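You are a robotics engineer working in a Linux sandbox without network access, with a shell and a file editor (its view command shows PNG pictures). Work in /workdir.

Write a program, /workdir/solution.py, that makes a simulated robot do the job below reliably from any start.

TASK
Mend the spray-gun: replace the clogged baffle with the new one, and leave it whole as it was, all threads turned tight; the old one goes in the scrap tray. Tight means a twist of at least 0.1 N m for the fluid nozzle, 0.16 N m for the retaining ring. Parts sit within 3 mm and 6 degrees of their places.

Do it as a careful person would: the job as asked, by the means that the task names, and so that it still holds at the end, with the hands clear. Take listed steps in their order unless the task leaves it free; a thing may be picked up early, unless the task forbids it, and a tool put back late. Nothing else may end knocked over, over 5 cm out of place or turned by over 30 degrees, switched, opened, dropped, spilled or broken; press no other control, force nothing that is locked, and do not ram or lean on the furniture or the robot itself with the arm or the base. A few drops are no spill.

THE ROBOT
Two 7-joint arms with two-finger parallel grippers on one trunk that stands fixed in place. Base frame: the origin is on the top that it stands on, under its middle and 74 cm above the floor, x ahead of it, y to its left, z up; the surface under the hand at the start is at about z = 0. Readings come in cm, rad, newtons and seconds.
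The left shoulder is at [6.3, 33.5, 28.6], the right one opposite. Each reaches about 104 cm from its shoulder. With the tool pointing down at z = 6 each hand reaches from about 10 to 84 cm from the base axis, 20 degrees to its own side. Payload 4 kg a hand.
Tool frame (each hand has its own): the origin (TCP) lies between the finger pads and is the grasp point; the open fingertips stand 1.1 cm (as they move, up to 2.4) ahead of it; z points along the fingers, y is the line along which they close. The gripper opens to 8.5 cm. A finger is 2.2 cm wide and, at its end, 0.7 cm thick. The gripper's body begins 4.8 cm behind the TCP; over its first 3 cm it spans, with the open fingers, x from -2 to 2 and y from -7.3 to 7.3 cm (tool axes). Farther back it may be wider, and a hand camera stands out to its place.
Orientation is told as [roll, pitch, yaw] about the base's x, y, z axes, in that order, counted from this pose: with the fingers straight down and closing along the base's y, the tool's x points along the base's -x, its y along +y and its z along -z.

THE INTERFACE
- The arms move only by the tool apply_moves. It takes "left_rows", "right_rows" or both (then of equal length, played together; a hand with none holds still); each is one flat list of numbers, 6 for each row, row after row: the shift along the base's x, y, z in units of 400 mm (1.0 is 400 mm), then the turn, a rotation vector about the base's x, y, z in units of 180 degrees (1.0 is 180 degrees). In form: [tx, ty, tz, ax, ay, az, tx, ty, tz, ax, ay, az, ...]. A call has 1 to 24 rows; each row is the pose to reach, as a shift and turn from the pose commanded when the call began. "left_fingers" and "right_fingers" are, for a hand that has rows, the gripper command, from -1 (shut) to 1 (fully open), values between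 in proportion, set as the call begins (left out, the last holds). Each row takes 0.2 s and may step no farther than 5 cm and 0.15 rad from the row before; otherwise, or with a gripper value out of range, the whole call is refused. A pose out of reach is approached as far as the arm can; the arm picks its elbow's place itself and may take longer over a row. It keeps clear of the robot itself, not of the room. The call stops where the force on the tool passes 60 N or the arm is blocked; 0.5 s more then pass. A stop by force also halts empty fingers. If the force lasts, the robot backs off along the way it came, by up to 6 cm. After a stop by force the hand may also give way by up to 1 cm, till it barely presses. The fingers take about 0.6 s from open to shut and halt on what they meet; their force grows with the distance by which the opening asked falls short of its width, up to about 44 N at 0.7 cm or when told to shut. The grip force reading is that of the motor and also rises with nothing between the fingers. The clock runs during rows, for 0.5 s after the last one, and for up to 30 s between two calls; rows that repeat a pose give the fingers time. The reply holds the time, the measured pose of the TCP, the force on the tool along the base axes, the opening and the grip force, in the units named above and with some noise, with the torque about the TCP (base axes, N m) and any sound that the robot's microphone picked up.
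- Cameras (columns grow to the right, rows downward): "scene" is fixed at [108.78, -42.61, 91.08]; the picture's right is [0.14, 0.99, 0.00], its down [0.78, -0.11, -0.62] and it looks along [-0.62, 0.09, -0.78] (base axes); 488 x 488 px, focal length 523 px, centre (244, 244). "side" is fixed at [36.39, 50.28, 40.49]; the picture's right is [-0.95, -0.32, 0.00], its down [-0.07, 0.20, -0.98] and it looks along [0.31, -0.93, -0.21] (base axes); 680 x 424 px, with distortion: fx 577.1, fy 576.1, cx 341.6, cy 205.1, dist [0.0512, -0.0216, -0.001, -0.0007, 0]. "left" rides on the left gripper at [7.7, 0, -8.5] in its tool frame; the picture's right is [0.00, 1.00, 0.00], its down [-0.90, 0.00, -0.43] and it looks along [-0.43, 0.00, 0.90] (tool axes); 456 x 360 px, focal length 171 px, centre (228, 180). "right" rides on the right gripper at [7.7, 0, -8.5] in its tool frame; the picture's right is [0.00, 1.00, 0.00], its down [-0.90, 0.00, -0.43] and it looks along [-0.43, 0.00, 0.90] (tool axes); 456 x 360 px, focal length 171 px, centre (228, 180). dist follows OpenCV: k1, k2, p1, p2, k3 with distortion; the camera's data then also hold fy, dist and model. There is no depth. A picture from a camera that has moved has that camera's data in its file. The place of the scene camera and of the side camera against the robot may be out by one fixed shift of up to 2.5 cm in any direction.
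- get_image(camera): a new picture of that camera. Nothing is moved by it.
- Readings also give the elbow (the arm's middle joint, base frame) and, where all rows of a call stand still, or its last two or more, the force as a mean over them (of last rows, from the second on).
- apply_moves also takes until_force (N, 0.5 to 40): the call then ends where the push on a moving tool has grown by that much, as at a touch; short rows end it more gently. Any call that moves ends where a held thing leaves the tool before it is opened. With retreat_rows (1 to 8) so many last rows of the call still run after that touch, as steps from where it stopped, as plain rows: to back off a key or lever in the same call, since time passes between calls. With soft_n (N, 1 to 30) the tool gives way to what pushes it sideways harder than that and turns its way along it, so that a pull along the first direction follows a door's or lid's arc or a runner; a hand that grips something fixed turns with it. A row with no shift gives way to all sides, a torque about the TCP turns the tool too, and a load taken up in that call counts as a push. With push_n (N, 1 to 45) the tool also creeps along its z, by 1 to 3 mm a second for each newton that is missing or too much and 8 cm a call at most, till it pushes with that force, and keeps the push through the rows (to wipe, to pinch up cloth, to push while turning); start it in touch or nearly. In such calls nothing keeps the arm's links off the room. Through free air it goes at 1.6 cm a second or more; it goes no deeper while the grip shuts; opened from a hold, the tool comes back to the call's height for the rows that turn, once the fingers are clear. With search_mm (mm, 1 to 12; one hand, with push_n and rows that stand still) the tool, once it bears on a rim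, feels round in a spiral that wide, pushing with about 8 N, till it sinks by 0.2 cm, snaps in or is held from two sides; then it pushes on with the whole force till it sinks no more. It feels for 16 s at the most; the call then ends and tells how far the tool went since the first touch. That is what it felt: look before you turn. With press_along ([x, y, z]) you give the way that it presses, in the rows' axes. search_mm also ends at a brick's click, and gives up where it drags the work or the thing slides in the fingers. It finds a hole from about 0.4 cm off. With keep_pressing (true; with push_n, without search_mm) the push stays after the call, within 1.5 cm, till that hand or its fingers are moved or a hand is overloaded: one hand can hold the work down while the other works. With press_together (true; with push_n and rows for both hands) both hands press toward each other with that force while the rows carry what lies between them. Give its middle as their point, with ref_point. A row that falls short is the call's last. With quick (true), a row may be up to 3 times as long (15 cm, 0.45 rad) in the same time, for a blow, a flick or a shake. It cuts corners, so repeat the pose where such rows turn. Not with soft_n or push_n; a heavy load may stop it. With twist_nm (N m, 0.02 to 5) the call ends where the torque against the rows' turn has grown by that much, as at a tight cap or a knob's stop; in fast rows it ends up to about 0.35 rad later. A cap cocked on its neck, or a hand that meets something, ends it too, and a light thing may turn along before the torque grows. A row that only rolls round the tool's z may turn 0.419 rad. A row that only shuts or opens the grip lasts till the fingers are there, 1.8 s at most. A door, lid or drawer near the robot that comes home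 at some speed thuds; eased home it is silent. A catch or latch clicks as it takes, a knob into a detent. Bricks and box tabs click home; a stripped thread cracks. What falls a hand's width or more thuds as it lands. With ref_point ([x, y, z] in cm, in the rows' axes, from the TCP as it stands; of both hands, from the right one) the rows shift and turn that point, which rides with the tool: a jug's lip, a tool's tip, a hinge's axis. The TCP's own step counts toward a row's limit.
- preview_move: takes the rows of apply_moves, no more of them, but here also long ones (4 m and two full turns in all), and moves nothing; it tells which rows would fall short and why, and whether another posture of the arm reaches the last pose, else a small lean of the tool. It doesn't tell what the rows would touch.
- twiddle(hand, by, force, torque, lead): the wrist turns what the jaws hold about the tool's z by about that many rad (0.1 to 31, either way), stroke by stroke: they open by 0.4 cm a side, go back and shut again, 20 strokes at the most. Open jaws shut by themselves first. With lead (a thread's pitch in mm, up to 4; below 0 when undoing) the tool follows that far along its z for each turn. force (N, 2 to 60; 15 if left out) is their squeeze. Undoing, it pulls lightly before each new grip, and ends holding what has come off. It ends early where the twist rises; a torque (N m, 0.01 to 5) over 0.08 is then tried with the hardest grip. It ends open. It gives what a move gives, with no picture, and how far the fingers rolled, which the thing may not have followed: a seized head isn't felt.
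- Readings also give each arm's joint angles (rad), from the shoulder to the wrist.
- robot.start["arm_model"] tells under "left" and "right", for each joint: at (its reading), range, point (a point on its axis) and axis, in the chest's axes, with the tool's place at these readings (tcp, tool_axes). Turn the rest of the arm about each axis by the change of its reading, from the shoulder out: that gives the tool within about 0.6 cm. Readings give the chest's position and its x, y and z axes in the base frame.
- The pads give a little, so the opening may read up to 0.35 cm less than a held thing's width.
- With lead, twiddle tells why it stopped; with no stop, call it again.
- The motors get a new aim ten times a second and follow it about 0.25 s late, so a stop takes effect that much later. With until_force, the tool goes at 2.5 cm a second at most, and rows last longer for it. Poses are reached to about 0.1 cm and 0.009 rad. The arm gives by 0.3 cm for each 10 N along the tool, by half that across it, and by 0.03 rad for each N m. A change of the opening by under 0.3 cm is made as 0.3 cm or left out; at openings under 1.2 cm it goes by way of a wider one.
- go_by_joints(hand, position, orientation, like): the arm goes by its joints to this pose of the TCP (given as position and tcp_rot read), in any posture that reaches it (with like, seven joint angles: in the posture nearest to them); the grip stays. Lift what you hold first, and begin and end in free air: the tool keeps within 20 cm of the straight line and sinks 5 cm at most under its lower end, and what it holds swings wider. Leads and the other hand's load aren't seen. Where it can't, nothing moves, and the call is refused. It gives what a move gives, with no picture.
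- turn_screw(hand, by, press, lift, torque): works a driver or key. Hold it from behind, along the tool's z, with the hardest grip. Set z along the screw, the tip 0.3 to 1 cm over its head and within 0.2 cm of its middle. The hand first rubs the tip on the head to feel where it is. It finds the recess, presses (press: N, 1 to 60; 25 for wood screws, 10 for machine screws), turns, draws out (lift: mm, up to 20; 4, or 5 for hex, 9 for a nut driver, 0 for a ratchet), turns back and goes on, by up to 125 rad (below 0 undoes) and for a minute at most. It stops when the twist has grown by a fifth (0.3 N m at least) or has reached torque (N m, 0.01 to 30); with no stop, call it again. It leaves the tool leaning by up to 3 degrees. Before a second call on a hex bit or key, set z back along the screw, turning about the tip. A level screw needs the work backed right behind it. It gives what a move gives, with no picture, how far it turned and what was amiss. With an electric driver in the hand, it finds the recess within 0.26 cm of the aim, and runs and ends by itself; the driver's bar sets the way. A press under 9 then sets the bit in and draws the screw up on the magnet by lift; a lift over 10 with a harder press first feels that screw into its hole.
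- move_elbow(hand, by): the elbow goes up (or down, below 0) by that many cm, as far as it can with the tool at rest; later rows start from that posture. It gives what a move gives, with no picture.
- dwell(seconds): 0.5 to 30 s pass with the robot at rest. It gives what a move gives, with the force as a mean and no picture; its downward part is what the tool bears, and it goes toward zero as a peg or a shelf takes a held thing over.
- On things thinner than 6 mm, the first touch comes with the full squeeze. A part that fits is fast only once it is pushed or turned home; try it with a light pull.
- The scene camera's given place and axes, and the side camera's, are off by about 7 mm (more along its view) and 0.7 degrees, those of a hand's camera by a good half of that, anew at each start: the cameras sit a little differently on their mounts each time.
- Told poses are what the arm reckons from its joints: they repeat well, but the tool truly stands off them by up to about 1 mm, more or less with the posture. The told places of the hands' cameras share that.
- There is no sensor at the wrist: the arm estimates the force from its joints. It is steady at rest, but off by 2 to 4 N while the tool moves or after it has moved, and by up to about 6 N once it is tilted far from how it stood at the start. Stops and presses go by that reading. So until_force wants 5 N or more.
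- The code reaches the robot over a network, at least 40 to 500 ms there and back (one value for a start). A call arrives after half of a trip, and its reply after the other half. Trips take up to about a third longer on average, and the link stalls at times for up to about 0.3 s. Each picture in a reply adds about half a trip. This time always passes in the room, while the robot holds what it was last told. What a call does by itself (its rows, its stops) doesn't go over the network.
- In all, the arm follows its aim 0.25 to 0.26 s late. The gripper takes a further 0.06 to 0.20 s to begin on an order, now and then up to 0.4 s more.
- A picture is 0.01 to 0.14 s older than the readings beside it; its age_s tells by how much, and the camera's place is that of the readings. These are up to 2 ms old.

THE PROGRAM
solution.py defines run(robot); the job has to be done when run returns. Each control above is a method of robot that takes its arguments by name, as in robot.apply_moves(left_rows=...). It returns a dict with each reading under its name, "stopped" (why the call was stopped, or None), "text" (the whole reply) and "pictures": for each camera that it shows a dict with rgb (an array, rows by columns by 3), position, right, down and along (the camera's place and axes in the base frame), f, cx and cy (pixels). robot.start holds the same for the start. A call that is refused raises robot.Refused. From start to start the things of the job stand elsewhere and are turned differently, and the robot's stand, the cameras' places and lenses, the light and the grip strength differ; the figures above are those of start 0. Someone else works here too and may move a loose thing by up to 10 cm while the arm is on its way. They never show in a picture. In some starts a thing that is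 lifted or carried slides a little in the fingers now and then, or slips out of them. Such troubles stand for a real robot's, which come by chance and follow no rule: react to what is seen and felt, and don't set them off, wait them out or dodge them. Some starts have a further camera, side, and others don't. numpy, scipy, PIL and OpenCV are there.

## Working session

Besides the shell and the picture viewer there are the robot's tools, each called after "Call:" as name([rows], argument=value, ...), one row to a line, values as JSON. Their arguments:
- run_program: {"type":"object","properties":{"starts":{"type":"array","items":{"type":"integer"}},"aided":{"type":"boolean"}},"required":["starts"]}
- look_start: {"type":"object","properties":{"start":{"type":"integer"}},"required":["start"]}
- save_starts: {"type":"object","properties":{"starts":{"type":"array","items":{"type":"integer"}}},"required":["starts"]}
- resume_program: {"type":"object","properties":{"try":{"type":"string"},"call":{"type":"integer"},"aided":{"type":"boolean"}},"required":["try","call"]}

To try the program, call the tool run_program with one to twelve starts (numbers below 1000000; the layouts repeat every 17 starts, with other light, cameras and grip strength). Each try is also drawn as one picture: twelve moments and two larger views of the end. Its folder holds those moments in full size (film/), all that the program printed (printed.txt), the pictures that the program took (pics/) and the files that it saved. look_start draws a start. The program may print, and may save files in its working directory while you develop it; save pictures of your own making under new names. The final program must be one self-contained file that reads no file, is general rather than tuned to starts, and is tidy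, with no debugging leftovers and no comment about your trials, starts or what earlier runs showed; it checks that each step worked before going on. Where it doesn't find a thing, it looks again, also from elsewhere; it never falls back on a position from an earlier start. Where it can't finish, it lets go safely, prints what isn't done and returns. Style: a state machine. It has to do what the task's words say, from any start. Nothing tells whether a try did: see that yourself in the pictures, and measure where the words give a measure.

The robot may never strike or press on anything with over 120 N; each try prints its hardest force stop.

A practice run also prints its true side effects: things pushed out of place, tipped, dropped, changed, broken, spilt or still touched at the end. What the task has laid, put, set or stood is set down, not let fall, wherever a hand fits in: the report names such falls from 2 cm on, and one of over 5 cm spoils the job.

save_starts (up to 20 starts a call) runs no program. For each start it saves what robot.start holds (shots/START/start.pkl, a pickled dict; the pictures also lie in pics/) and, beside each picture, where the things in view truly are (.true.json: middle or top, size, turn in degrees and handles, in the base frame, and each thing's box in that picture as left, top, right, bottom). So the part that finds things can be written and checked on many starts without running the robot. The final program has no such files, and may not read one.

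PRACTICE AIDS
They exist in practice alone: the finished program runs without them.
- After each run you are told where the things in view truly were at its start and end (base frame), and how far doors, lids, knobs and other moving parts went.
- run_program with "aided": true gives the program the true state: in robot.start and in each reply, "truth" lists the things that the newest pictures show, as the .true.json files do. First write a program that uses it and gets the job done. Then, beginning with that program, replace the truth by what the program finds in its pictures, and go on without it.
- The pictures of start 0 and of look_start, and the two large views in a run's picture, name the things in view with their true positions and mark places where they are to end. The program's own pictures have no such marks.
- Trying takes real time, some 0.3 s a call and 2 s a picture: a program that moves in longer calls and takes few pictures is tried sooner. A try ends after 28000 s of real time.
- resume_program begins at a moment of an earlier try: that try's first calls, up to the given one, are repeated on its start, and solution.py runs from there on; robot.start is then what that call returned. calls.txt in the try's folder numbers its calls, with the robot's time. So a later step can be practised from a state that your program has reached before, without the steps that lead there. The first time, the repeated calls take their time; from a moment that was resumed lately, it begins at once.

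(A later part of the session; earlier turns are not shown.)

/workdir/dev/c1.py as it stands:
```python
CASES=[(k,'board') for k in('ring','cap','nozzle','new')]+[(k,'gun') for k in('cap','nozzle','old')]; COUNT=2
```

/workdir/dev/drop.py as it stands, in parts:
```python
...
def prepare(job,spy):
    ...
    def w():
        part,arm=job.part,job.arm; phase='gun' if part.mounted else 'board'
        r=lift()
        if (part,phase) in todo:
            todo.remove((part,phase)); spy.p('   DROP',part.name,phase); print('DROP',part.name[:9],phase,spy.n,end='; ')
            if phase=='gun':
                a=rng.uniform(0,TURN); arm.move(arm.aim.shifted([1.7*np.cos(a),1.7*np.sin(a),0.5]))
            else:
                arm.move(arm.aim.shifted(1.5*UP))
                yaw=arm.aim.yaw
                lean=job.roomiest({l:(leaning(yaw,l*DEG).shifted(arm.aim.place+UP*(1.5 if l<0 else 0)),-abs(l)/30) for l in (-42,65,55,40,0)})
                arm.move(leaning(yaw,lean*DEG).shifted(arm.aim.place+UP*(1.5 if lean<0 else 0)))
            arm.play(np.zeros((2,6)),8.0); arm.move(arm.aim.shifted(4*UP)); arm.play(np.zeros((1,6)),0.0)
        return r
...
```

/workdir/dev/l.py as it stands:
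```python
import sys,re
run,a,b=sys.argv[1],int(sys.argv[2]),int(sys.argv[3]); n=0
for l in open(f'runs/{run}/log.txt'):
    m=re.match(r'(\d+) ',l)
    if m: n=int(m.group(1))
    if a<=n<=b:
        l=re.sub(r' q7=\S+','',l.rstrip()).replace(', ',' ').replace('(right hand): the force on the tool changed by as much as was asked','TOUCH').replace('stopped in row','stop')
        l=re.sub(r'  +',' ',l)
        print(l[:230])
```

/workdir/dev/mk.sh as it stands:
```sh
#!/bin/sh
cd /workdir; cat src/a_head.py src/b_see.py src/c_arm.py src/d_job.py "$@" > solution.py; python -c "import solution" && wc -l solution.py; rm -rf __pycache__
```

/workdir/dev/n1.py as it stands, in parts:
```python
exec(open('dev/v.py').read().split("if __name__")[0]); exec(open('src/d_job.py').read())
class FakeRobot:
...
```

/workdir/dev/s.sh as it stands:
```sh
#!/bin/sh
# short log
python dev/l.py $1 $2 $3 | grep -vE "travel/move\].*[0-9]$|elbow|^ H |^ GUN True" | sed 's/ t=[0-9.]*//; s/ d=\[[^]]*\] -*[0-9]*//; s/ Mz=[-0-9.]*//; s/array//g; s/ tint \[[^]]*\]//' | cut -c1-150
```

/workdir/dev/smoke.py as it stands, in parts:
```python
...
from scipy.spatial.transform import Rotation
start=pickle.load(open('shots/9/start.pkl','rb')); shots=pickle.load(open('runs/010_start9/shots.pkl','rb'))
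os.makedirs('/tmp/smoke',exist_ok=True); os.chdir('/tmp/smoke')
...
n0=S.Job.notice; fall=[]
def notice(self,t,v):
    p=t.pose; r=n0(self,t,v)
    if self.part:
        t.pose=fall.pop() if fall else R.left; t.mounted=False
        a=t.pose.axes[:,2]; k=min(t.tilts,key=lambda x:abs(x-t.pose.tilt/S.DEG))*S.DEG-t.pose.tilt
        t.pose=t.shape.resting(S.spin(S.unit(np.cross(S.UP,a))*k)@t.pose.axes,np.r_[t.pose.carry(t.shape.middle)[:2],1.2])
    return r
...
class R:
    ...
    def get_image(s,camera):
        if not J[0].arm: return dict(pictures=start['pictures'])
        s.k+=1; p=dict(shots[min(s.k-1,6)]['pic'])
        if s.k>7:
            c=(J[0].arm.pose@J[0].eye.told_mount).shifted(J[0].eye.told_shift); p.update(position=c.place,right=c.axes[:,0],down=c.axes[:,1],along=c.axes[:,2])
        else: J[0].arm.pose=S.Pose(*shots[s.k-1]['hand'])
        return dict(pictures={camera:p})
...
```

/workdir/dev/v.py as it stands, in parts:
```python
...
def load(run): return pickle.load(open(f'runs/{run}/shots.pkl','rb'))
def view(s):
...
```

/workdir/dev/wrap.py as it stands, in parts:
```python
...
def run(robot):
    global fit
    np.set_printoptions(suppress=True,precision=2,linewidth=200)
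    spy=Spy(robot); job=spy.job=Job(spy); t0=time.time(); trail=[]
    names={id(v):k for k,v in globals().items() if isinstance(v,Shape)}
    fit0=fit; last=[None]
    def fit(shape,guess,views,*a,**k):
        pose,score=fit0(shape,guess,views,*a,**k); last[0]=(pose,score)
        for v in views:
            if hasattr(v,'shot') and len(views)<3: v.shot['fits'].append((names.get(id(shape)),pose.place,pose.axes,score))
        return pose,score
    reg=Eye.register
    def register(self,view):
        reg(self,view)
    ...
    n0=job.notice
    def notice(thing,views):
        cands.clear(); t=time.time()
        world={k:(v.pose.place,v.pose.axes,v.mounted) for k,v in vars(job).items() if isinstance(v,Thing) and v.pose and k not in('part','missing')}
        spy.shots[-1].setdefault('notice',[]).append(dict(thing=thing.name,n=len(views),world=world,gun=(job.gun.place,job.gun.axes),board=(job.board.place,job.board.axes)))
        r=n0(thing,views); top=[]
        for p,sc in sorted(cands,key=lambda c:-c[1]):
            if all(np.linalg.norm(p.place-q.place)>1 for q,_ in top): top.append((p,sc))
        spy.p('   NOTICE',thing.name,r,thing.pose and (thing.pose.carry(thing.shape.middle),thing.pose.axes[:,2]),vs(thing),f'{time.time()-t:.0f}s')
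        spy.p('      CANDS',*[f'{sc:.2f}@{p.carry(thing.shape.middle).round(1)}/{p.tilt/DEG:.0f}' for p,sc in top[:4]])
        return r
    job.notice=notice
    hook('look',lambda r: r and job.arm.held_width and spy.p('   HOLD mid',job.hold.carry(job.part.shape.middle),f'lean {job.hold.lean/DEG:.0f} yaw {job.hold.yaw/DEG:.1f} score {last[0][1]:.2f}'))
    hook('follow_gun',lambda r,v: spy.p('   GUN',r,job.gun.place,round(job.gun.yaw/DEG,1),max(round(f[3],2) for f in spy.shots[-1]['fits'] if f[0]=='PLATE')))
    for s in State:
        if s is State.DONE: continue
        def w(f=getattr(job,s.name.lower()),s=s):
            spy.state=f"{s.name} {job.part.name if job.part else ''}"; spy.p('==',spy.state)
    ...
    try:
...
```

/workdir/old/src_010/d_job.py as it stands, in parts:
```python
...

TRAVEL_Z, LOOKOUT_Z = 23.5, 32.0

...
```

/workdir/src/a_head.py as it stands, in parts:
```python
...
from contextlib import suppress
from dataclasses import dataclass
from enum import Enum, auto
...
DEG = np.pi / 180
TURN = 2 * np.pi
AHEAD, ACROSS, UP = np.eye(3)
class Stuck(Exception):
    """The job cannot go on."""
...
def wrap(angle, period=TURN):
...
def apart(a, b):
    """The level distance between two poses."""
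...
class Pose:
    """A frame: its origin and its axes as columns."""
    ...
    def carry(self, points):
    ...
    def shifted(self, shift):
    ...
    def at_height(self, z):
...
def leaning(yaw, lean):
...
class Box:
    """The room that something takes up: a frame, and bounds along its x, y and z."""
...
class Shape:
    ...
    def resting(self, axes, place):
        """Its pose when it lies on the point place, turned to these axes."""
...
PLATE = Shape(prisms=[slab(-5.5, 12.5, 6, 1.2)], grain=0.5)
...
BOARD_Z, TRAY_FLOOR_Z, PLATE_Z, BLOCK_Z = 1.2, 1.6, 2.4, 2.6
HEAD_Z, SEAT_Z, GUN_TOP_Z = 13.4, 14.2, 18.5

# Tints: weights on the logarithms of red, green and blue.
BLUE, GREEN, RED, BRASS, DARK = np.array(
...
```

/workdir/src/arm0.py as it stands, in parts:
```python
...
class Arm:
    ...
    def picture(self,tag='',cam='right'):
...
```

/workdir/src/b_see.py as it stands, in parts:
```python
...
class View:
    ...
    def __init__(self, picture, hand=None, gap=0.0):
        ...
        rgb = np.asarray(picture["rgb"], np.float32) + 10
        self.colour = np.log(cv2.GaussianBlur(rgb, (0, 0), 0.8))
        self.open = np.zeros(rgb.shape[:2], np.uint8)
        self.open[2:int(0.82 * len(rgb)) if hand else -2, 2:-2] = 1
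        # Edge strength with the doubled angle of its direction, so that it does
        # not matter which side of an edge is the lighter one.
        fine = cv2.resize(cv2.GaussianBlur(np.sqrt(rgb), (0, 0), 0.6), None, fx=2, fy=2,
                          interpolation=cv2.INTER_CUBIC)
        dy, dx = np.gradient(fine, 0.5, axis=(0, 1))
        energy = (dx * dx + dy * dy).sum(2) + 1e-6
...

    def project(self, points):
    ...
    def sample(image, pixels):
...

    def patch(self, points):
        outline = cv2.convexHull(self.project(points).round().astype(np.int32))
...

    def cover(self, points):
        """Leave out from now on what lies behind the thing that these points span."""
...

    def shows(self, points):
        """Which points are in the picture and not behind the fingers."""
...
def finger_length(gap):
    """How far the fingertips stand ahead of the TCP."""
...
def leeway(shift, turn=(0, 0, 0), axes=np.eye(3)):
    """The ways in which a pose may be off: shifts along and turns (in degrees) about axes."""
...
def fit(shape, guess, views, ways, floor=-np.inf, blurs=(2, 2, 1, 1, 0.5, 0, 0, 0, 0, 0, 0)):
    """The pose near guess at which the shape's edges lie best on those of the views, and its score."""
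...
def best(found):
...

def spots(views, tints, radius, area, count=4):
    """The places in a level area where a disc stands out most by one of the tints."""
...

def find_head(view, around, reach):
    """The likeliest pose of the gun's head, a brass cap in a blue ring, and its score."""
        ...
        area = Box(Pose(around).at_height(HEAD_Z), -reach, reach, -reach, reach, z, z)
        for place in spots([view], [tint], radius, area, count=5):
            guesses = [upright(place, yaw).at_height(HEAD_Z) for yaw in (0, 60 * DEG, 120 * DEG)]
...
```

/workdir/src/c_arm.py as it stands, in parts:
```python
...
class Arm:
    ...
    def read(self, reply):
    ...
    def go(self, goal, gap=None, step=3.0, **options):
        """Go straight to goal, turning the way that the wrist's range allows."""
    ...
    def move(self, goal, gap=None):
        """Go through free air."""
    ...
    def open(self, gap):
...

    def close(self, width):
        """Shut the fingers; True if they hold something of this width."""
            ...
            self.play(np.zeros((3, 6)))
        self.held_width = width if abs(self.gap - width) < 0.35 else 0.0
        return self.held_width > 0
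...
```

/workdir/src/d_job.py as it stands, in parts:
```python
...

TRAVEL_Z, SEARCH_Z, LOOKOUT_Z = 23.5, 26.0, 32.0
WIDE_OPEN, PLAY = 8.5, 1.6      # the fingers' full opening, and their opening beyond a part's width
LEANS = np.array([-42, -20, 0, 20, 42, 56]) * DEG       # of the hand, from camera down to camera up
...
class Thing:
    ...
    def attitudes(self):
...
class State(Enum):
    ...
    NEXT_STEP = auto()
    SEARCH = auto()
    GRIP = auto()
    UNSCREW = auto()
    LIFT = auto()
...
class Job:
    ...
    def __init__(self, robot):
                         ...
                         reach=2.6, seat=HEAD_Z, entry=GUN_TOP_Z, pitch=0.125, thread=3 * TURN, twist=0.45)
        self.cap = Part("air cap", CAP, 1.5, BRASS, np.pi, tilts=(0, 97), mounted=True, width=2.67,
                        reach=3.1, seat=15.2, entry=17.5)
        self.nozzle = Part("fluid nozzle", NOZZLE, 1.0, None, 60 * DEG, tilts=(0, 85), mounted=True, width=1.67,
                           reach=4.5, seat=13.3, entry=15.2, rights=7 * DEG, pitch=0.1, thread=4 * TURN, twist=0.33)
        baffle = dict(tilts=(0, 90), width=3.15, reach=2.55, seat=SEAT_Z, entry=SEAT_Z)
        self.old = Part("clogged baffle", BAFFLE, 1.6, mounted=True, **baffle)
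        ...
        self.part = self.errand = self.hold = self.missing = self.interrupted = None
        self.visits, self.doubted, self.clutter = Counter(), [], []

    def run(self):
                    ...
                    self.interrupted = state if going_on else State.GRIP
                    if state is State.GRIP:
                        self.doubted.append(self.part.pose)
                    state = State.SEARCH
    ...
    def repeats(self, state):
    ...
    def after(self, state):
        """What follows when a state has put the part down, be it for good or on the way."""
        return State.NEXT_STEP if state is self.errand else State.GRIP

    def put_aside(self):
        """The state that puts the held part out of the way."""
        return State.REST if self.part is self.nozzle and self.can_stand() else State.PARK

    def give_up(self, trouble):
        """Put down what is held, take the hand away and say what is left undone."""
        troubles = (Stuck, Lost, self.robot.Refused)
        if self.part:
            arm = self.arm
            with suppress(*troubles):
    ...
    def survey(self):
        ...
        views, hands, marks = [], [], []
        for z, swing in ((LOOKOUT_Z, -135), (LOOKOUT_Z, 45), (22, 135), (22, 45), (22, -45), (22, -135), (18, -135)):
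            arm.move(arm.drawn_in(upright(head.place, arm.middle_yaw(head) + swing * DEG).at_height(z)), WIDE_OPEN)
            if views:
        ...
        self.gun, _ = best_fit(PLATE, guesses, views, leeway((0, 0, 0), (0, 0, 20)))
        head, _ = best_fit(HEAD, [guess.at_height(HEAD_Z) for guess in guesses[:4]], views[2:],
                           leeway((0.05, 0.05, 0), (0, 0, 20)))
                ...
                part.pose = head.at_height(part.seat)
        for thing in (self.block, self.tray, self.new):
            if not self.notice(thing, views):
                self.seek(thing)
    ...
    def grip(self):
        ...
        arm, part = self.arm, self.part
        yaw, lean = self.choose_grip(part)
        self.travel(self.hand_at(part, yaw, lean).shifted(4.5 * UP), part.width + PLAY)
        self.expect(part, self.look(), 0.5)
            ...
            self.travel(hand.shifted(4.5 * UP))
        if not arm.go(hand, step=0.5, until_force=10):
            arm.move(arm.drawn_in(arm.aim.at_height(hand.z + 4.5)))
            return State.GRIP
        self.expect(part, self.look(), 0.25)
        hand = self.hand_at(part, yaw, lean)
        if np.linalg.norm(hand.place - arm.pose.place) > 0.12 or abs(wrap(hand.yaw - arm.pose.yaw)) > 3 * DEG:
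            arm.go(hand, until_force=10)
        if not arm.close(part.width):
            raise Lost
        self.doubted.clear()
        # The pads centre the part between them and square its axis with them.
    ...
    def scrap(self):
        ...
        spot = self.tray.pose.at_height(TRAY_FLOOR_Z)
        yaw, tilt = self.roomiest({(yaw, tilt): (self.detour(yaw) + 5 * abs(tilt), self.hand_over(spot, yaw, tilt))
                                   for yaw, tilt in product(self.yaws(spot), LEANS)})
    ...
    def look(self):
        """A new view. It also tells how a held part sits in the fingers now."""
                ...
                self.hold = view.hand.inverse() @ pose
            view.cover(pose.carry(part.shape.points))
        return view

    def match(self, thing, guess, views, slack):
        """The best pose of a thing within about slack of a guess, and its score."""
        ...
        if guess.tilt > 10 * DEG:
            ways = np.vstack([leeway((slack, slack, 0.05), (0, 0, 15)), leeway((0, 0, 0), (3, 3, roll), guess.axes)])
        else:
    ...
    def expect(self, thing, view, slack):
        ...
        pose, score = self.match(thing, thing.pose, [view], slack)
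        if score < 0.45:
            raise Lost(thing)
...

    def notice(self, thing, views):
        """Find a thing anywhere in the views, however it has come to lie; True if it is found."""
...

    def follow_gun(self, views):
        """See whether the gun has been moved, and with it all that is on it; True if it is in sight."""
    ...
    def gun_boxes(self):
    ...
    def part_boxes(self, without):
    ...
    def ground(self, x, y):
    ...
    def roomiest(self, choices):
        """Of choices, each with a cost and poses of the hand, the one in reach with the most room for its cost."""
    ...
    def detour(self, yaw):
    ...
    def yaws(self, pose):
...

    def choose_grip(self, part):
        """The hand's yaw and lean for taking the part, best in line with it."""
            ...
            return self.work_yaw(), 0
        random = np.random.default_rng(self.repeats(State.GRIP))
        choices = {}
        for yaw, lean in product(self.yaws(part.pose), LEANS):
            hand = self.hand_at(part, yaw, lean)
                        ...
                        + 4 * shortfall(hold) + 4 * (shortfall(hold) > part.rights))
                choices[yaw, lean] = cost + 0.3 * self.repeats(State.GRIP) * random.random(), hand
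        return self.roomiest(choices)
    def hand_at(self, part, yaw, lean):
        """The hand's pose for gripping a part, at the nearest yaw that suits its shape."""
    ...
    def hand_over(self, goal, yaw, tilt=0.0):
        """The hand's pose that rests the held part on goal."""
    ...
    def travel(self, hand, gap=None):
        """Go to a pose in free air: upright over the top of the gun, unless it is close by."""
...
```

View /workdir/view/a.png

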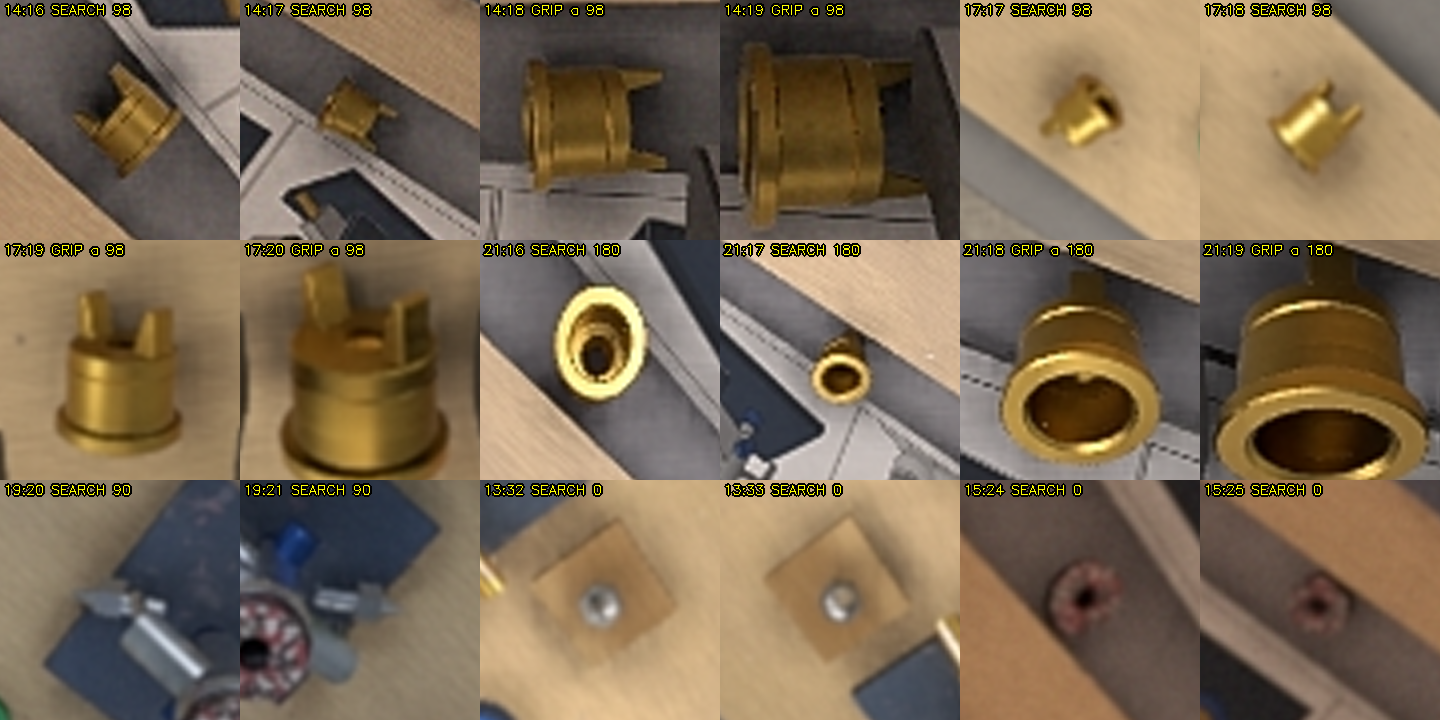

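```bash
cd /workdir && python - <<'E'
p='src/b_see.py'; s=open(p).read()
a=s.index("        fine = cv2.resize("); b=s.index("        dy, dx = np.gradient")
s=s[:a]+'''        grey = np.sqrt(rgb).mean(2, keepdims=True)
        vivid = grey + CH * cv2.GaussianBlur(np.sqrt(rgb) - grey, (0, 0), CB)
        fine = cv2.resize(cv2.GaussianBlur(vivid, (0, 0), 0.6), None, fx=2, fy=2, interpolation=cv2.INTER_CUBIC)
'''+s[b:]
open(p,'w').write(s)
E
cat > dev/b1.py <<'E'
exec(open('dev/n1.py').read().split("\nif __name__")[0])
from multiprocessing import Pool
cv2.setNumThreads(1)
N={'RING':['retaining ring'],'CAP':['air cap'],'NOZZLE':['fluid nozzle'],'BAFFLE':['new baffle','clogged baffle']}
def one(run):
    global CH,CB
    out=[]; rng=np.random.default_rng(0)
    for i,s in enumerate(load(run)):
        if not s['tag'].startswith('GRIP') or len(s['fits'])!=1: continue
        nm,p,a,sc=s['fits'][0]; shape=globals()[nm]; pose=Pose(p,a); name=s['tag'][5:]; T=s['truth'][name]
        if np.linalg.norm(pose.carry(shape.middle)-T['centre'])>0.5: continue
        fl=pose.z+1.5 if nm=='NOZZLE' and pose.tilt<.2 else -np.inf
        g=pose.shifted([*rng.normal(0,.15,2),0]); ang=rng.uniform(0,TURN); row=[]
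        for CH,CB in CFG:
            v=view(s); ways=leeway((.5,.5,0),(0,0,20*(nm in('CAP','NOZZLE'))))
            q,s1=fit(shape,g,[v],ways,fl)
            _,s0=fit(shape,g.shifted([5*np.cos(ang),5*np.sin(ang),0]),[v],ways,fl) if pose.z<5 else (0,np.nan)
            row.append((s1,s0,np.linalg.norm(q.place-pose.place),np.linalg.norm((q.carry(shape.middle)-T['centre'])[:2])))
        out.append((name,pose.z>5,row,run,i))
    return out
CFG=eval(sys.argv[1])
R=sum(Pool(2).map(one,[r[5:] for r in sorted(glob.glob('runs/01[67]_start*'))]),[])
for key in sorted({r[:2] for r in R}):
    A=np.array([r[2] for r in R if r[:2]==key]); print(key,len(A))
    for k,c in enumerate(CFG):
        print('   ',c,'true',np.percentile(A[:,k,0],[0,5,50]),'absent',np.percentile(A[:,k,1],[50,75,90]),'shift',np.percentile(A[:,k,2],[50,100]),'err',np.percentile(A[:,k,3],[50,95,100]))
E
OMP_NUM_THREADS=1 timeout 570 python dev/b1.py "[(1,.1),(3,.7),(5,1.0)]"
```

```text
('air cap', np.False_) 41
    (1, 0.1) true [1.03 1.15 1.66] absent [0.15 0.33 0.47] shift [0.   0.01] err [0.11 0.3  0.32]
    (3, 0.7) true [1.1  1.29 1.8 ] absent [0.15 0.34 0.51] shift [0.   0.01] err [0.11 0.3  0.33]
    (5, 1.0) true [1.13 1.45 1.9 ] absent [0.21 0.35 0.62] shift [0.01 0.03] err [0.11 0.3  0.32]
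('air cap', np.True_) 48
    (1, 0.1) true [0.98 1.09 1.56] absent [nan nan nan] shift [0.   0.01] err [0.07 0.24 0.33]
    (3, 0.7) true [1.27 1.37 1.76] absent [nan nan nan] shift [0.01 0.09] err [0.07 0.23 0.32]
    (5, 1.0) true [1.47 1.56 1.9 ] absent [nan nan nan] shift [0.01 0.11] err [0.07 0.23 0.32]
('clogged baffle', np.True_) 30
    (1, 0.1) true [0.98 1.14 1.45] absent [nan nan nan] shift [0.   0.01] err [0.08 0.21 0.23]
    (3, 0.7) true [1.08 1.17 1.48] absent [nan nan nan] shift [0.   0.17] err [0.07 0.21 0.23]
    (5, 1.0) true [1.09 1.22 1.54] absent [nan nan nan] shift [0.01 0.18] err [0.08 0.22 0.24]
('fluid nozzle', np.False_) 23
    (1, 0.1) true [0.39 0.97 1.49] absent [0.15 0.2  0.24] shift [0.   0.01] err [0.06 0.18 0.22]
    (3, 0.7) true [0.67 1.01 1.52] absent [0.15 0.21 0.25] shift [0.01 0.33] err [0.07 0.22 0.24]
    (5, 1.0) true [0.89 1.04 1.53] absent [0.13 0.2  0.24] shift [0.01 0.34] err [0.07 0.22 0.25]
('fluid nozzle', np.True_) 58
    (1, 0.1) true [0.51 0.62 1.11] absent [nan nan nan] shift [0.   0.01] err [0.08 0.16 0.23]
    (3, 0.7) true [0.59 0.68 1.17] absent [nan nan nan] shift [0.   0.11] err [0.08 0.16 0.24]
    (5, 1.0) true [0.64 0.74 1.18] absent [nan nan nan] shift [0.   0.15] err [0.09 0.16 0.24]
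('new baffle', np.False_) 27
    (1, 0.1) true [1.15 1.25 1.51] absent [0.12 0.28 0.31] shift [0. 0.] err [0.08 0.22 0.26]
    (3, 0.7) true [1.54 1.6  1.95] absent [0.15 0.3  0.35] shift [0.01 0.02] err [0.08 0.23 0.26]
    (5, 1.0) true [1.78 1.84 2.18] absent [0.19 0.33 0.38] shift [0.01 0.03] err [0.08 0.23 0.26]
('retaining ring', np.False_) 20
    (1, 0.1) true [1.6  1.67 1.87] absent [0.12 0.19 0.23] shift [0. 0.] err [0.04 0.22 0.25]
    (3, 0.7) true [2.04 2.08 2.26] absent [0.17 0.24 0.28] shift [0.   0.02] err [0.04 0.22 0.25]
    (5, 1.0) true [2.3  2.32 2.51] absent [0.17 0.27 0.32] shift [0.01 0.02] err [0.05 0.22 0.25]
('retaining ring', np.True_) 66
    (1, 0.1) true [0.93 1.   1.19] absent [nan nan nan] shift [0.   0.01] err [0.06 0.18 0.25]
    (3, 0.7) true [1.19 1.28 1.46] absent [nan nan nan] shift [0.01 0.03] err [0.06 0.18 0.25]
    (5, 1.0) true [1.34 1.43 1.62] absent [nan nan nan] shift [0.01 0.07] err [0.07 0.17 0.26]
```

```bash
cd /workdir && dev/s.sh 017_start15 115 180 | grep -E "NOTICE|stop|reach" | cut -c1-170; dev/s.sh 017_start23 118 136 | grep -E "NOTICE|stop|SIGHT|MOVED|let_go" | cut -c1-170; sed -n 1,30p dev/q1.py
```

```text
 NOTICE clogged baffle True (([ 30.95 -11.82 2.78]) ([-0.82 -0.57 -0.03])) true [35.9 -39.7 0.5] yaw -22.0 tilt 0 9s
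 NOTICE clogged baffle True (([ 77.85 -32.17 1.59]) ([0.61 0.7 0.38])) true [35.9 -39.7 0.5] yaw -22.0 tilt 0 20s
 NOTICE clogged baffle True (([ 49.81 -10.57 2.79]) ([0.77 0.64 0.02])) true [35.9 -39.7 0.5] yaw -22.0 tilt 0 9s
 NOTICE clogged baffle True (([ 41.54 -37.49 2.78]) ([-0.99 0.17 -0.01])) true [35.9 -39.7 0.5] yaw -22.0 tilt 0 5s
 NOTICE clogged baffle True (([35.78 13.55 1.64]) ([1. 0.09 0. ])) true [35.9 -39.7 0.5] yaw -22.0 tilt 0 6s
174 [grip/travel/move] p=[36.65 12.01 23.49] e=[ 0.1 -0.3 -172.3] F=[-0.3 -1.9 0.2] gap=4.72 right hand out of reach approached as far as the arm can:
175 [grip/travel/move] p=[36.62 12.09 23.58] e=[ -0.1 -0.2 -172.2] F=[-0.8 -1.4 -0.1] gap=4.72 right hand out of reach approached as far as the arm ca
119 [scrap/set_down/touch] p=[74.87 -51.54 4.58] e=[ 0.3 19.7 -149.6] F=[-0.5 0.9 2.4] gap=3.21 stop 9 TOUCH; the
120 [scrap/set_down/let_go/open] p=[74.79 -51.47 4.56] e=[ 0. 19.9 -149.7] F=[0.0 -0.2 0.8] gap=4.75
 MOVED clogged baffle [75.4 -51.2 2.6] 120.0 -> [75.1 -51.2 2.1] 120.0 tilt 0
 NOTICE clogged baffle True (([ 75.11 -51.25 2.1 ]) ([0. 0. 1.])) true [75.1 -51.2 2.1] yaw 120.0 tilt 0 33s
 SIGHT new baffle True score 1.60 [ 64.91 -44.42 1.7 ] yaw -0.0 tilt 0 true [64.9 -44.5 1.7] yaw 109.0 tilt 0
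 MOVED new baffle [64.9 -44.5 1.7] 109.0 -> [58.9 -44.7 1.7] 109.0 tilt 0
 SIGHT new baffle False score 0.12 [ 65.13 -45.14 1.7 ] yaw -0.0 tilt 0 true [58.9 -44.7 1.7] yaw 109.0 tilt 0
exec(open('dev/v.py').read().split("if __name__")[0])
for n in range(17):
    s=pickle.load(open(f'shots/{n}/start.pkl','rb')); out=[]; t=time.time()
    for c in ('scene','left','right'):
        h=Pose(s[c+'_position'],Rotation.from_euler('xyz',s[c+'_tcp_rot']).as_matrix()) if c!='scene' else None
        p,sc=find_head(View(s['pictures'][c],h,8.5),55*AHEAD,75)
        out.append(f"{c} {sc:.2f} {np.linalg.norm(p.place[:2]-[54.1,-37.1]):.1f}" if p else c+' -')
    print(n,*out,f'{time.time()-t:.0f}s')
```

```bash
cd /workdir && cat > dev/ed.py <<'E'
class Ed:
    def __init__(s,n): s.p=f'/workdir/{n}'; s.s=open(s.p).read()
    def __enter__(s): return s
    def __exit__(s,t,*a):
        if t is None: open(s.p,'w').write(s.s)
    def rep(s,a,b):
        assert s.s.count(a)==1,(s.s.count(a),a)
        s.s=s.s.replace(a,b)
    def cut(s,a,b,new):
        assert s.s.count(a)==1,(s.s.count(a),a)
        i=s.s.index(a); j=s.s.index(b,i+1); s.s=s.s[:i]+new+s.s[j:]
E
python - <<'E'
exec(open('/workdir/dev/ed.py').read())
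with Ed('src/a_head.py') as e:
    e.s=e.s[:e.s.index('# Tints:')]+'''# Tints: weights on the logarithms of red, green and blue, and on the change since an earlier picture.
BLUE, GREEN, RED, BRASS, DARK, CHANGED = np.array(
    [[-1, 0, 1, 0], [-1.3, 1.6, -0.3, 0], [1.3, -1.6, 0.3, 0], [0.2, 0.8, -1, 0], [-0.5, -0.5, 0, 0], [0, 0, 0, 1]],
    np.float32)


'''
with Ed('src/b_see.py') as e:
    e.rep('''        self.colour = np.log(cv2.GaussianBlur(rgb, (0, 0), 0.8))
''','''        self.colour = np.dstack([np.log(cv2.GaussianBlur(rgb, (0, 0), 0.8)), np.zeros_like(rgb[..., 0])])
''')
    e.cut('''        # Edge strength with''','''        dy, dx =''','''        grey = np.sqrt(rgb).mean(2, keepdims=True)
        self.vivid = cv2.GaussianBlur(grey + 5 * cv2.GaussianBlur(np.sqrt(rgb) - grey, (0, 0), 1), (0, 0), 0.6)
        # Edge strength with the doubled angle of its direction, so that it does
        # not matter which side of an edge is the lighter one.
        fine = cv2.resize(self.vivid, None, fx=2, fy=2, interpolation=cv2.INTER_CUBIC)
''')
    e.rep('''    def patch(self, points):''','''    def compare(self, earlier):
        """Note where the picture differs from an earlier one from the same place."""
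        rows, columns = np.indices(self.open.shape)
        rays = np.dstack([(np.dstack([columns, rows]) - self.centre) / self.focal, np.ones_like(rows)])
        pixels = earlier.project(self.camera.carry(rays * self.camera.z))
        before, valid = self.sample(earlier.vivid, pixels), self.sample(np.ones(rows.shape), pixels) > 0.99
        exposure = np.linalg.lstsq(before[valid], self.vivid[valid], rcond=None)[0]
        self.colour[..., 3] = np.tanh(np.linalg.norm(self.vivid - before @ exposure, axis=2) / 6) * valid

    def patch(self, points):''')
    e.cut('def spots(','def find_head','''def spots(views, tint, radius, area, count=5):
    """The places in a level area where a disc stands out most by its tint."""
    x, y = np.meshgrid(*(np.arange(*bounds, radius / 4) for bounds in area.bounds[:2]))
    grid = area.frame.carry(np.dstack([x, y, np.full_like(x, area.bounds[2, 0])]))
    distance = np.hypot(*np.mgrid[-7:8, -7:8])
    kernels = [part / part.sum() for part in (distance <= 4, (distance > 5.2) & (distance <= 7.2))]
    total, seen = np.zeros_like(x), np.zeros_like(x)
    for view in views:
        shown = view.shows(grid).astype(float)
        tinted = view.sample(view.colour @ tint, view.project(grid)) * shown
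        shares = [cv2.filter2D(shown, -1, kernel) for kernel in kernels]
        inside, outside = (cv2.filter2D(tinted, -1, kernel) / np.maximum(share, 0.1)
                           for kernel, share in zip(kernels, shares))
        valid = np.minimum(*shares) > 0.5
        seen += valid
        total += np.clip(inside - outside, -1, 1) * valid
    total /= seen + 1
    places = []
    while len(places) < count and total.max() > 0.04:
        places.append(grid.reshape(-1, 3)[total.argmax()])
        total[np.linalg.norm(grid - places[-1], axis=2) < 2 * radius] = 0
    return places


''')
    e.rep('spots([view], [tint], radius, area, count=5)','spots([view], tint, radius, area)')
with Ed('src/d_job.py') as e:
    e.rep('TRAVEL_Z, SEARCH_Z, LOOKOUT_Z = 23.5, 26.0, 32.0','TRAVEL_Z, LOOKOUT_Z = 23.5, 32.0')
    e.rep('''    SEARCH = auto()
''','''    SEARCH = auto()
    EXAMINE = auto()
''')
    e.rep("tilts=(0, 97)","tilts=(0, 98, 180)")
    e.rep("tilts=(0, 85)","tilts=(0, 90)")
    e.rep("self.visits, self.doubted, self.clutter = Counter(), [], []","self.visits, self.lookouts, self.doubted, self.clutter = Counter(), [], [], []")
    e.rep("if state is State.GRIP:\n","if state in (State.EXAMINE, State.GRIP):\n")
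    e.rep('''        for z, swing in ((LOOKOUT_Z, -135), (LOOKOUT_Z, 45), (22, 135), (22, 45), (22, -45), (22, -135), (18, -135)):
''','''        for z, swing in SURVEY_ROUND:
''')
    e.rep('''WIDE_OPEN, PLAY =''','''SURVEY_ROUND = [(LOOKOUT_Z, -135), (LOOKOUT_Z, -45), (LOOKOUT_Z, 45), (LOOKOUT_Z, 135),
                (22, 135), (22, 45), (22, -45), (22, -135), (18, -135)]     # heights, and swings in degrees
WIDE_OPEN, PLAY =''')
    e.rep("in guesses[:4]], views[2:],","in guesses[:4]], views[4:],")
    e.rep('''        for thing in (self.block, self.tray, self.new):
''','''        self.lookouts = list(zip(hands, views))[:4]
        self.cover_known(views, None)
        for thing in (self.block, self.tray, self.new):
''')
    e.rep('''            return State.NEXT_STEP
        return self.interrupted
''','''            return State.NEXT_STEP
        return State.EXAMINE if self.missing is self.part and not self.part.mounted else self.interrupted

    def examine(self):
        """Look closely at a part that was found from afar, to tell how it lies."""
        part = self.part
        self.travel(self.hand_at(part, *self.choose_grip(part, leans=[0])).shifted(6 * UP), WIDE_OPEN)
        if not self.notice(part, [self.look()], near=part.pose.carry(part.shape.middle)):
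            raise Lost
        return State.GRIP
''')
    e.rep('''        yaw, lean = self.choose_grip(part)
''','''        yaw, lean = self.choose_grip(part, LEANS)
''')
    e.rep('''        if not arm.go(hand, step=0.5, until_force=10):
''','''        arm.go(hand, step=0.5, until_force=10)
        if arm.pose.z > hand.z + 0.35:
            tips = arm.pose @ Pose(-finger_length(arm.gap) * UP)
            self.clutter += [Box(tips, -1.1, 1.1, y, y + 0.7, -2, 0) for y in (arm.gap / 2, -arm.gap / 2 - 0.7)]
''')
    e.rep('''        if not arm.close(part.width):
            raise Lost
        self.doubted''','''        if not arm.close(part.width, 0.35 if part.pose.tilt < 10 * DEG else 0.65):
            raise Lost
        self.doubted''')
    e.rep("leeway((0, 0, 0), (3, 3, roll), guess.axes)","leeway((0, 0, 0), (0, 0, roll), guess.axes)")
    e.rep("if score < 0.45:","if score < 0.4:")
    e.cut('    def notice(','    def follow_gun','''    def cover_known(self, views, without):
        for view, box in product(views, self.gun_boxes() + self.part_boxes(without)):
            view.cover(box.corners)

    def notice(self, thing, views, near=None):
        pass

''')
E
grep -n "def notice" -A3 src/d_job.py
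```

```text
450:    def notice(self, thing, views, near=None):
451-        pass
452-
453-    def follow_gun(self, views):
```

```bash
cd /workdir && python - <<'E'
exec(open('/workdir/dev/ed.py').read())
with Ed('src/a_head.py') as e:
    e.rep("from dataclasses","from copy import copy\nfrom dataclasses")
with Ed('src/b_see.py') as e:
    e.cut('    def cover(self','    def shows','''    def without(self, things):
        """The view less what lies behind these things, each given as points that span it."""
        view = copy(self)
        for points in things:
            view.open = view.open * (cv2.dilate(self.patch(points), np.ones((3, 3))) == 0)
        return view

''')
    e.rep("valid = np.minimum(*shares) > 0.5","valid = np.minimum(*shares) > 0.4")
with Ed('src/c_arm.py') as e:
    e.rep("def close(self, width):","def close(self, width, excess=0.35):")
    e.rep("self.held_width = width if abs(self.gap - width) < 0.35 else 0.0","self.held_width = width if -0.35 < self.gap - width < excess else 0.0")
with Ed('src/d_job.py') as e:
    e.rep("        self.cover_known(views, None)\n","")
    e.rep("            view.cover(pose.carry(part.shape.points))\n","            view = view.without([pose.carry(part.shape.points)])\n")
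    e.cut('    def cover_known(','    def follow_gun','''    def notice(self, thing, views, near=None):
        """Find a thing in the views, however it has come to lie; True if it is found."""
        found, places = [], [near]
        if thing in self.parts and self.part:
            homes = [self.gun.at_height(thing.level)] * (near is None) + [self.block.pose] * (thing is self.nozzle)
            found = [self.match(thing, home @ leaning(turn, 0), views, 0.3)
                     for home in homes for turn in (0, thing.period / 2)]
        if near is None:
            others = [box.corners for box in self.gun_boxes() + self.part_boxes(thing)]
            views = [view.without(others) for view in views]
            # What was on the gun at first shows anywhere else as a change.
            cue = thing.tint if thing in (self.block, self.tray, self.new) else CHANGED
            places = spots(views, cue, thing.radius, Box(self.board, -50, 50, -24, 30, 1, 1))
        for x, y, _ in places:
            place = np.array([x, y, self.ground(x, y) if thing in self.parts else BOARD_Z])
            found += [self.match(thing, thing.shape.resting(axes, place), views, max(0.25 * thing.radius, 0.5))
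                      for axes in thing.attitudes()]
        pose, score = best((pose, score * 0.7 ** sum(apart(pose, doubt) < 2 for doubt in self.doubted))
                           for pose, score in found if score > 0.5)
        if pose:
            thing.pose, thing.mounted = pose, pose.z > HEAD_Z - 1
        return pose is not None

    def seek(self, thing):
        """Look for a thing from the survey's lookouts, and then from further along the board."""
        arm = self.arm
        for aside in (0, -15, 15):
            views = []
            for hand, earlier in self.lookouts[::1 if arm.wrist < 0 else -1]:
                self.travel(hand.shifted(aside * self.board.axes[:, 0]), None if arm.held_width else WIDE_OPEN)
                views.append(self.look())
                views[-1].compare(earlier)
            gun_seen = self.follow_gun(views)
            if thing in self.parts and self.tray.pose:  # a falling part may have knocked the tray
                self.notice(self.tray, views)
            if gun_seen if thing is self.seat else self.notice(thing, views):
                return
        raise Stuck(f"the {thing.name} is not to be seen")

''')
    e.rep("def choose_grip(self, part):","def choose_grip(self, part, leans):")
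    e.rep("        random = np.random.default_rng(self.repeats(State.GRIP))\n","")
    e.rep("product(self.yaws(part.pose), LEANS)","product(self.yaws(part.pose), leans)")
    e.rep("cost + 0.3 * self.repeats(State.GRIP) * random.random(), hand","cost, hand")
    e.rep('''        yaw, tilt = self.roomiest({(yaw, tilt): (self.detour(yaw) + 5 * abs(tilt), self.hand_over(spot, yaw, tilt))''',
          '''        yaw, tilt = self.roomiest({(yaw, tilt): (self.detour(yaw) + 15 * abs(tilt), self.hand_over(spot, yaw, tilt))''')
with Ed('src/b_see.py') as e:
    e.cut('    def compare(','    def patch','''    def compare(self, earlier):
        """Note where the picture differs from an earlier one, taking all in it to lie in the board's plane."""
        rows, columns = np.indices(self.open.shape)
        rays = np.dstack([(np.dstack([columns, rows]) - self.centre) / self.focal, np.ones_like(rows)])
        depth = (self.camera.z - BOARD_Z) / np.maximum(-rays @ self.camera.axes[2], 0.1)
        pixels = earlier.project(self.camera.carry(rays * depth[..., None]))
        before, valid = self.sample(earlier.vivid, pixels), self.sample(earlier.open, pixels) > 0
        exposure = np.linalg.lstsq(before[valid], self.vivid[valid], rcond=None)[0]
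        self.colour[..., 3] = np.tanh(np.linalg.norm(self.vivid - before @ exposure, axis=2) / 6) * valid

''')
with Ed('dev/drop.py') as e:
    e.rep("l:(leaning(yaw,l*DEG).shifted(arm.aim.place+UP*(1.5 if l<0 else 0)),-abs(l)/30)","l:(-abs(l)/30,leaning(yaw,l*DEG).shifted(arm.aim.place+UP*(1.5 if l<0 else 0)))")
    e.rep("else:\n                arm.move(arm.aim.shifted(1.5*UP))","else:\n                arm.move(arm.aim.shifted(1.5*UP)@Pose([0.8*(part is job.nozzle),0,0]))")
with Ed('dev/wrap.py') as e:
    e.rep("def notice(thing,views):","def notice(thing,views,near=None):")
    e.rep("n=len(views),world","n=len(views),near=near,world")
    e.rep("r=n0(thing,views); top","r=n0(thing,views,near); top")
with Ed('dev/smoke.py') as e:
    e.rep("def notice(self,t,v):\n    p=t.pose; r=n0(self,t,v)\n    if self.part:","def notice(self,t,v,near=None):\n    p=t.pose; r=n0(self,t,v,near)\n    if self.part and (near is not None or t is self.tray): t.pose=p; t.mounted=False\n    elif self.part:")
    e.rep("runs/010_start9/shots.pkl','rb'))","runs/010_start9/shots.pkl','rb')); shots=shots[:2]+shots")
    e.rep("min(s.k-1,6)","min(s.k-1,8)"); e.rep("s.k>7","s.k>9")
E
dev/mk.sh dev/wrap.py && (timeout 550 python dev/smoke.py drop | tail -20 & timeout 550 python dev/q1.py; wait)
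```

```text
1388 solution.py
                                                ~~~^^^^^^^^^^^^^^^^^^^^^^^^^^^^^^^^^^^^^^^^^^^^^^^^^^^^^^^^^^^^^^^
ValueError: max() iterable argument is empty

fin0 sur4 | uns29 par44 | par59 | uns74 res97 | scr113 | mou131 sea132 real 49
0 scene 2.05 2.5 left 1.82 0.3 right 1.69 0.8 9s
1 scene 2.00 1.7 left 1.81 0.6 right 0.15 4.3 9s
2 scene 1.94 1.4 left 1.83 0.9 right 1.42 0.3 9s
3 scene 1.61 1.8 left 1.45 0.3 right 1.60 0.5 8s
4 scene 1.86 1.0 left 1.54 0.6 right 0.07 0.7 9s
5 scene 1.73 3.7 left 1.78 5.3 right 1.70 4.8 9s
6 scene 1.68 3.1 left 1.81 0.3 right 0.53 0.6 9s
7 scene 1.51 1.7 left 1.68 1.0 right 1.39 0.4 9s
8 scene 1.64 2.9 left 1.81 0.5 right 1.51 0.4 9s
9 scene 2.02 3.5 left 1.55 0.5 right 1.83 0.2 10s
10 scene 2.25 6.3 left 1.96 4.3 right 1.99 4.8 9s
11 scene 2.14 2.4 left 1.63 0.6 right 1.11 0.5 9s
12 scene 1.67 2.9 left 1.53 0.6 right 1.03 0.6 9s
13 scene 2.01 1.6 left 1.79 0.6 right 0.18 30.9 8s
14 scene 2.07 6.4 left 1.63 4.4 right 1.82 5.0 10s
15 scene 1.85 2.6 left 1.91 1.1 right 1.04 0.1 9s
16 scene 1.69 4.7 left 1.35 0.3 right 1.49 0.4 8s
```

```bash
cd /workdir && python - <<'E'
exec(open('/workdir/dev/ed.py').read())
with Ed('dev/wrap.py') as e:
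    e.rep("max(round(f[3],2) for f in spy.shots[-1]['fits'] if f[0]=='PLATE')","round(max(plates[-25:]),2)")
    e.rep("fit0=fit; last=[None]","fit0=fit; last=[None]; plates=[]")
    e.rep("last[0]=(pose,score)\n","last[0]=(pose,score)\n        if shape is PLATE: plates.append(score)\n")
E
dev/mk.sh dev/wrap.py && timeout 570 python dev/smoke.py drop | tail -20
```

```text
1389 solution.py
Done: the new baffle is in, both threads are tight and the old baffle is in the tray.
fin0 sur4 | uns29 par44 | par59 | uns74 res97 | scr113 | mou131 sea132 exa144 par156 sea164 exa178 mou187 | mou203 sea204 exa216 par225 sea233 exa247 res259 sea267 exa281 mou290 | tig302 | mou354 sea355 exa367 mou377 | mou392 sea393 exa405 par417 sea425 exa439 par448 sea456 exa470 mou479 | ali488 | tig495 | ins535 real 97
```

```bash
cd /workdir && echo "CASES=[(k,'board') for k in('ring','cap','cap','nozzle','new','ring')]+[(k,'gun') for k in('cap','nozzle','old')]; COUNT=3" > dev/c1.py; dev/mk.sh dev/wrap.py dev/drop.py dev/c1.py
```

```text
1412 solution.py
```

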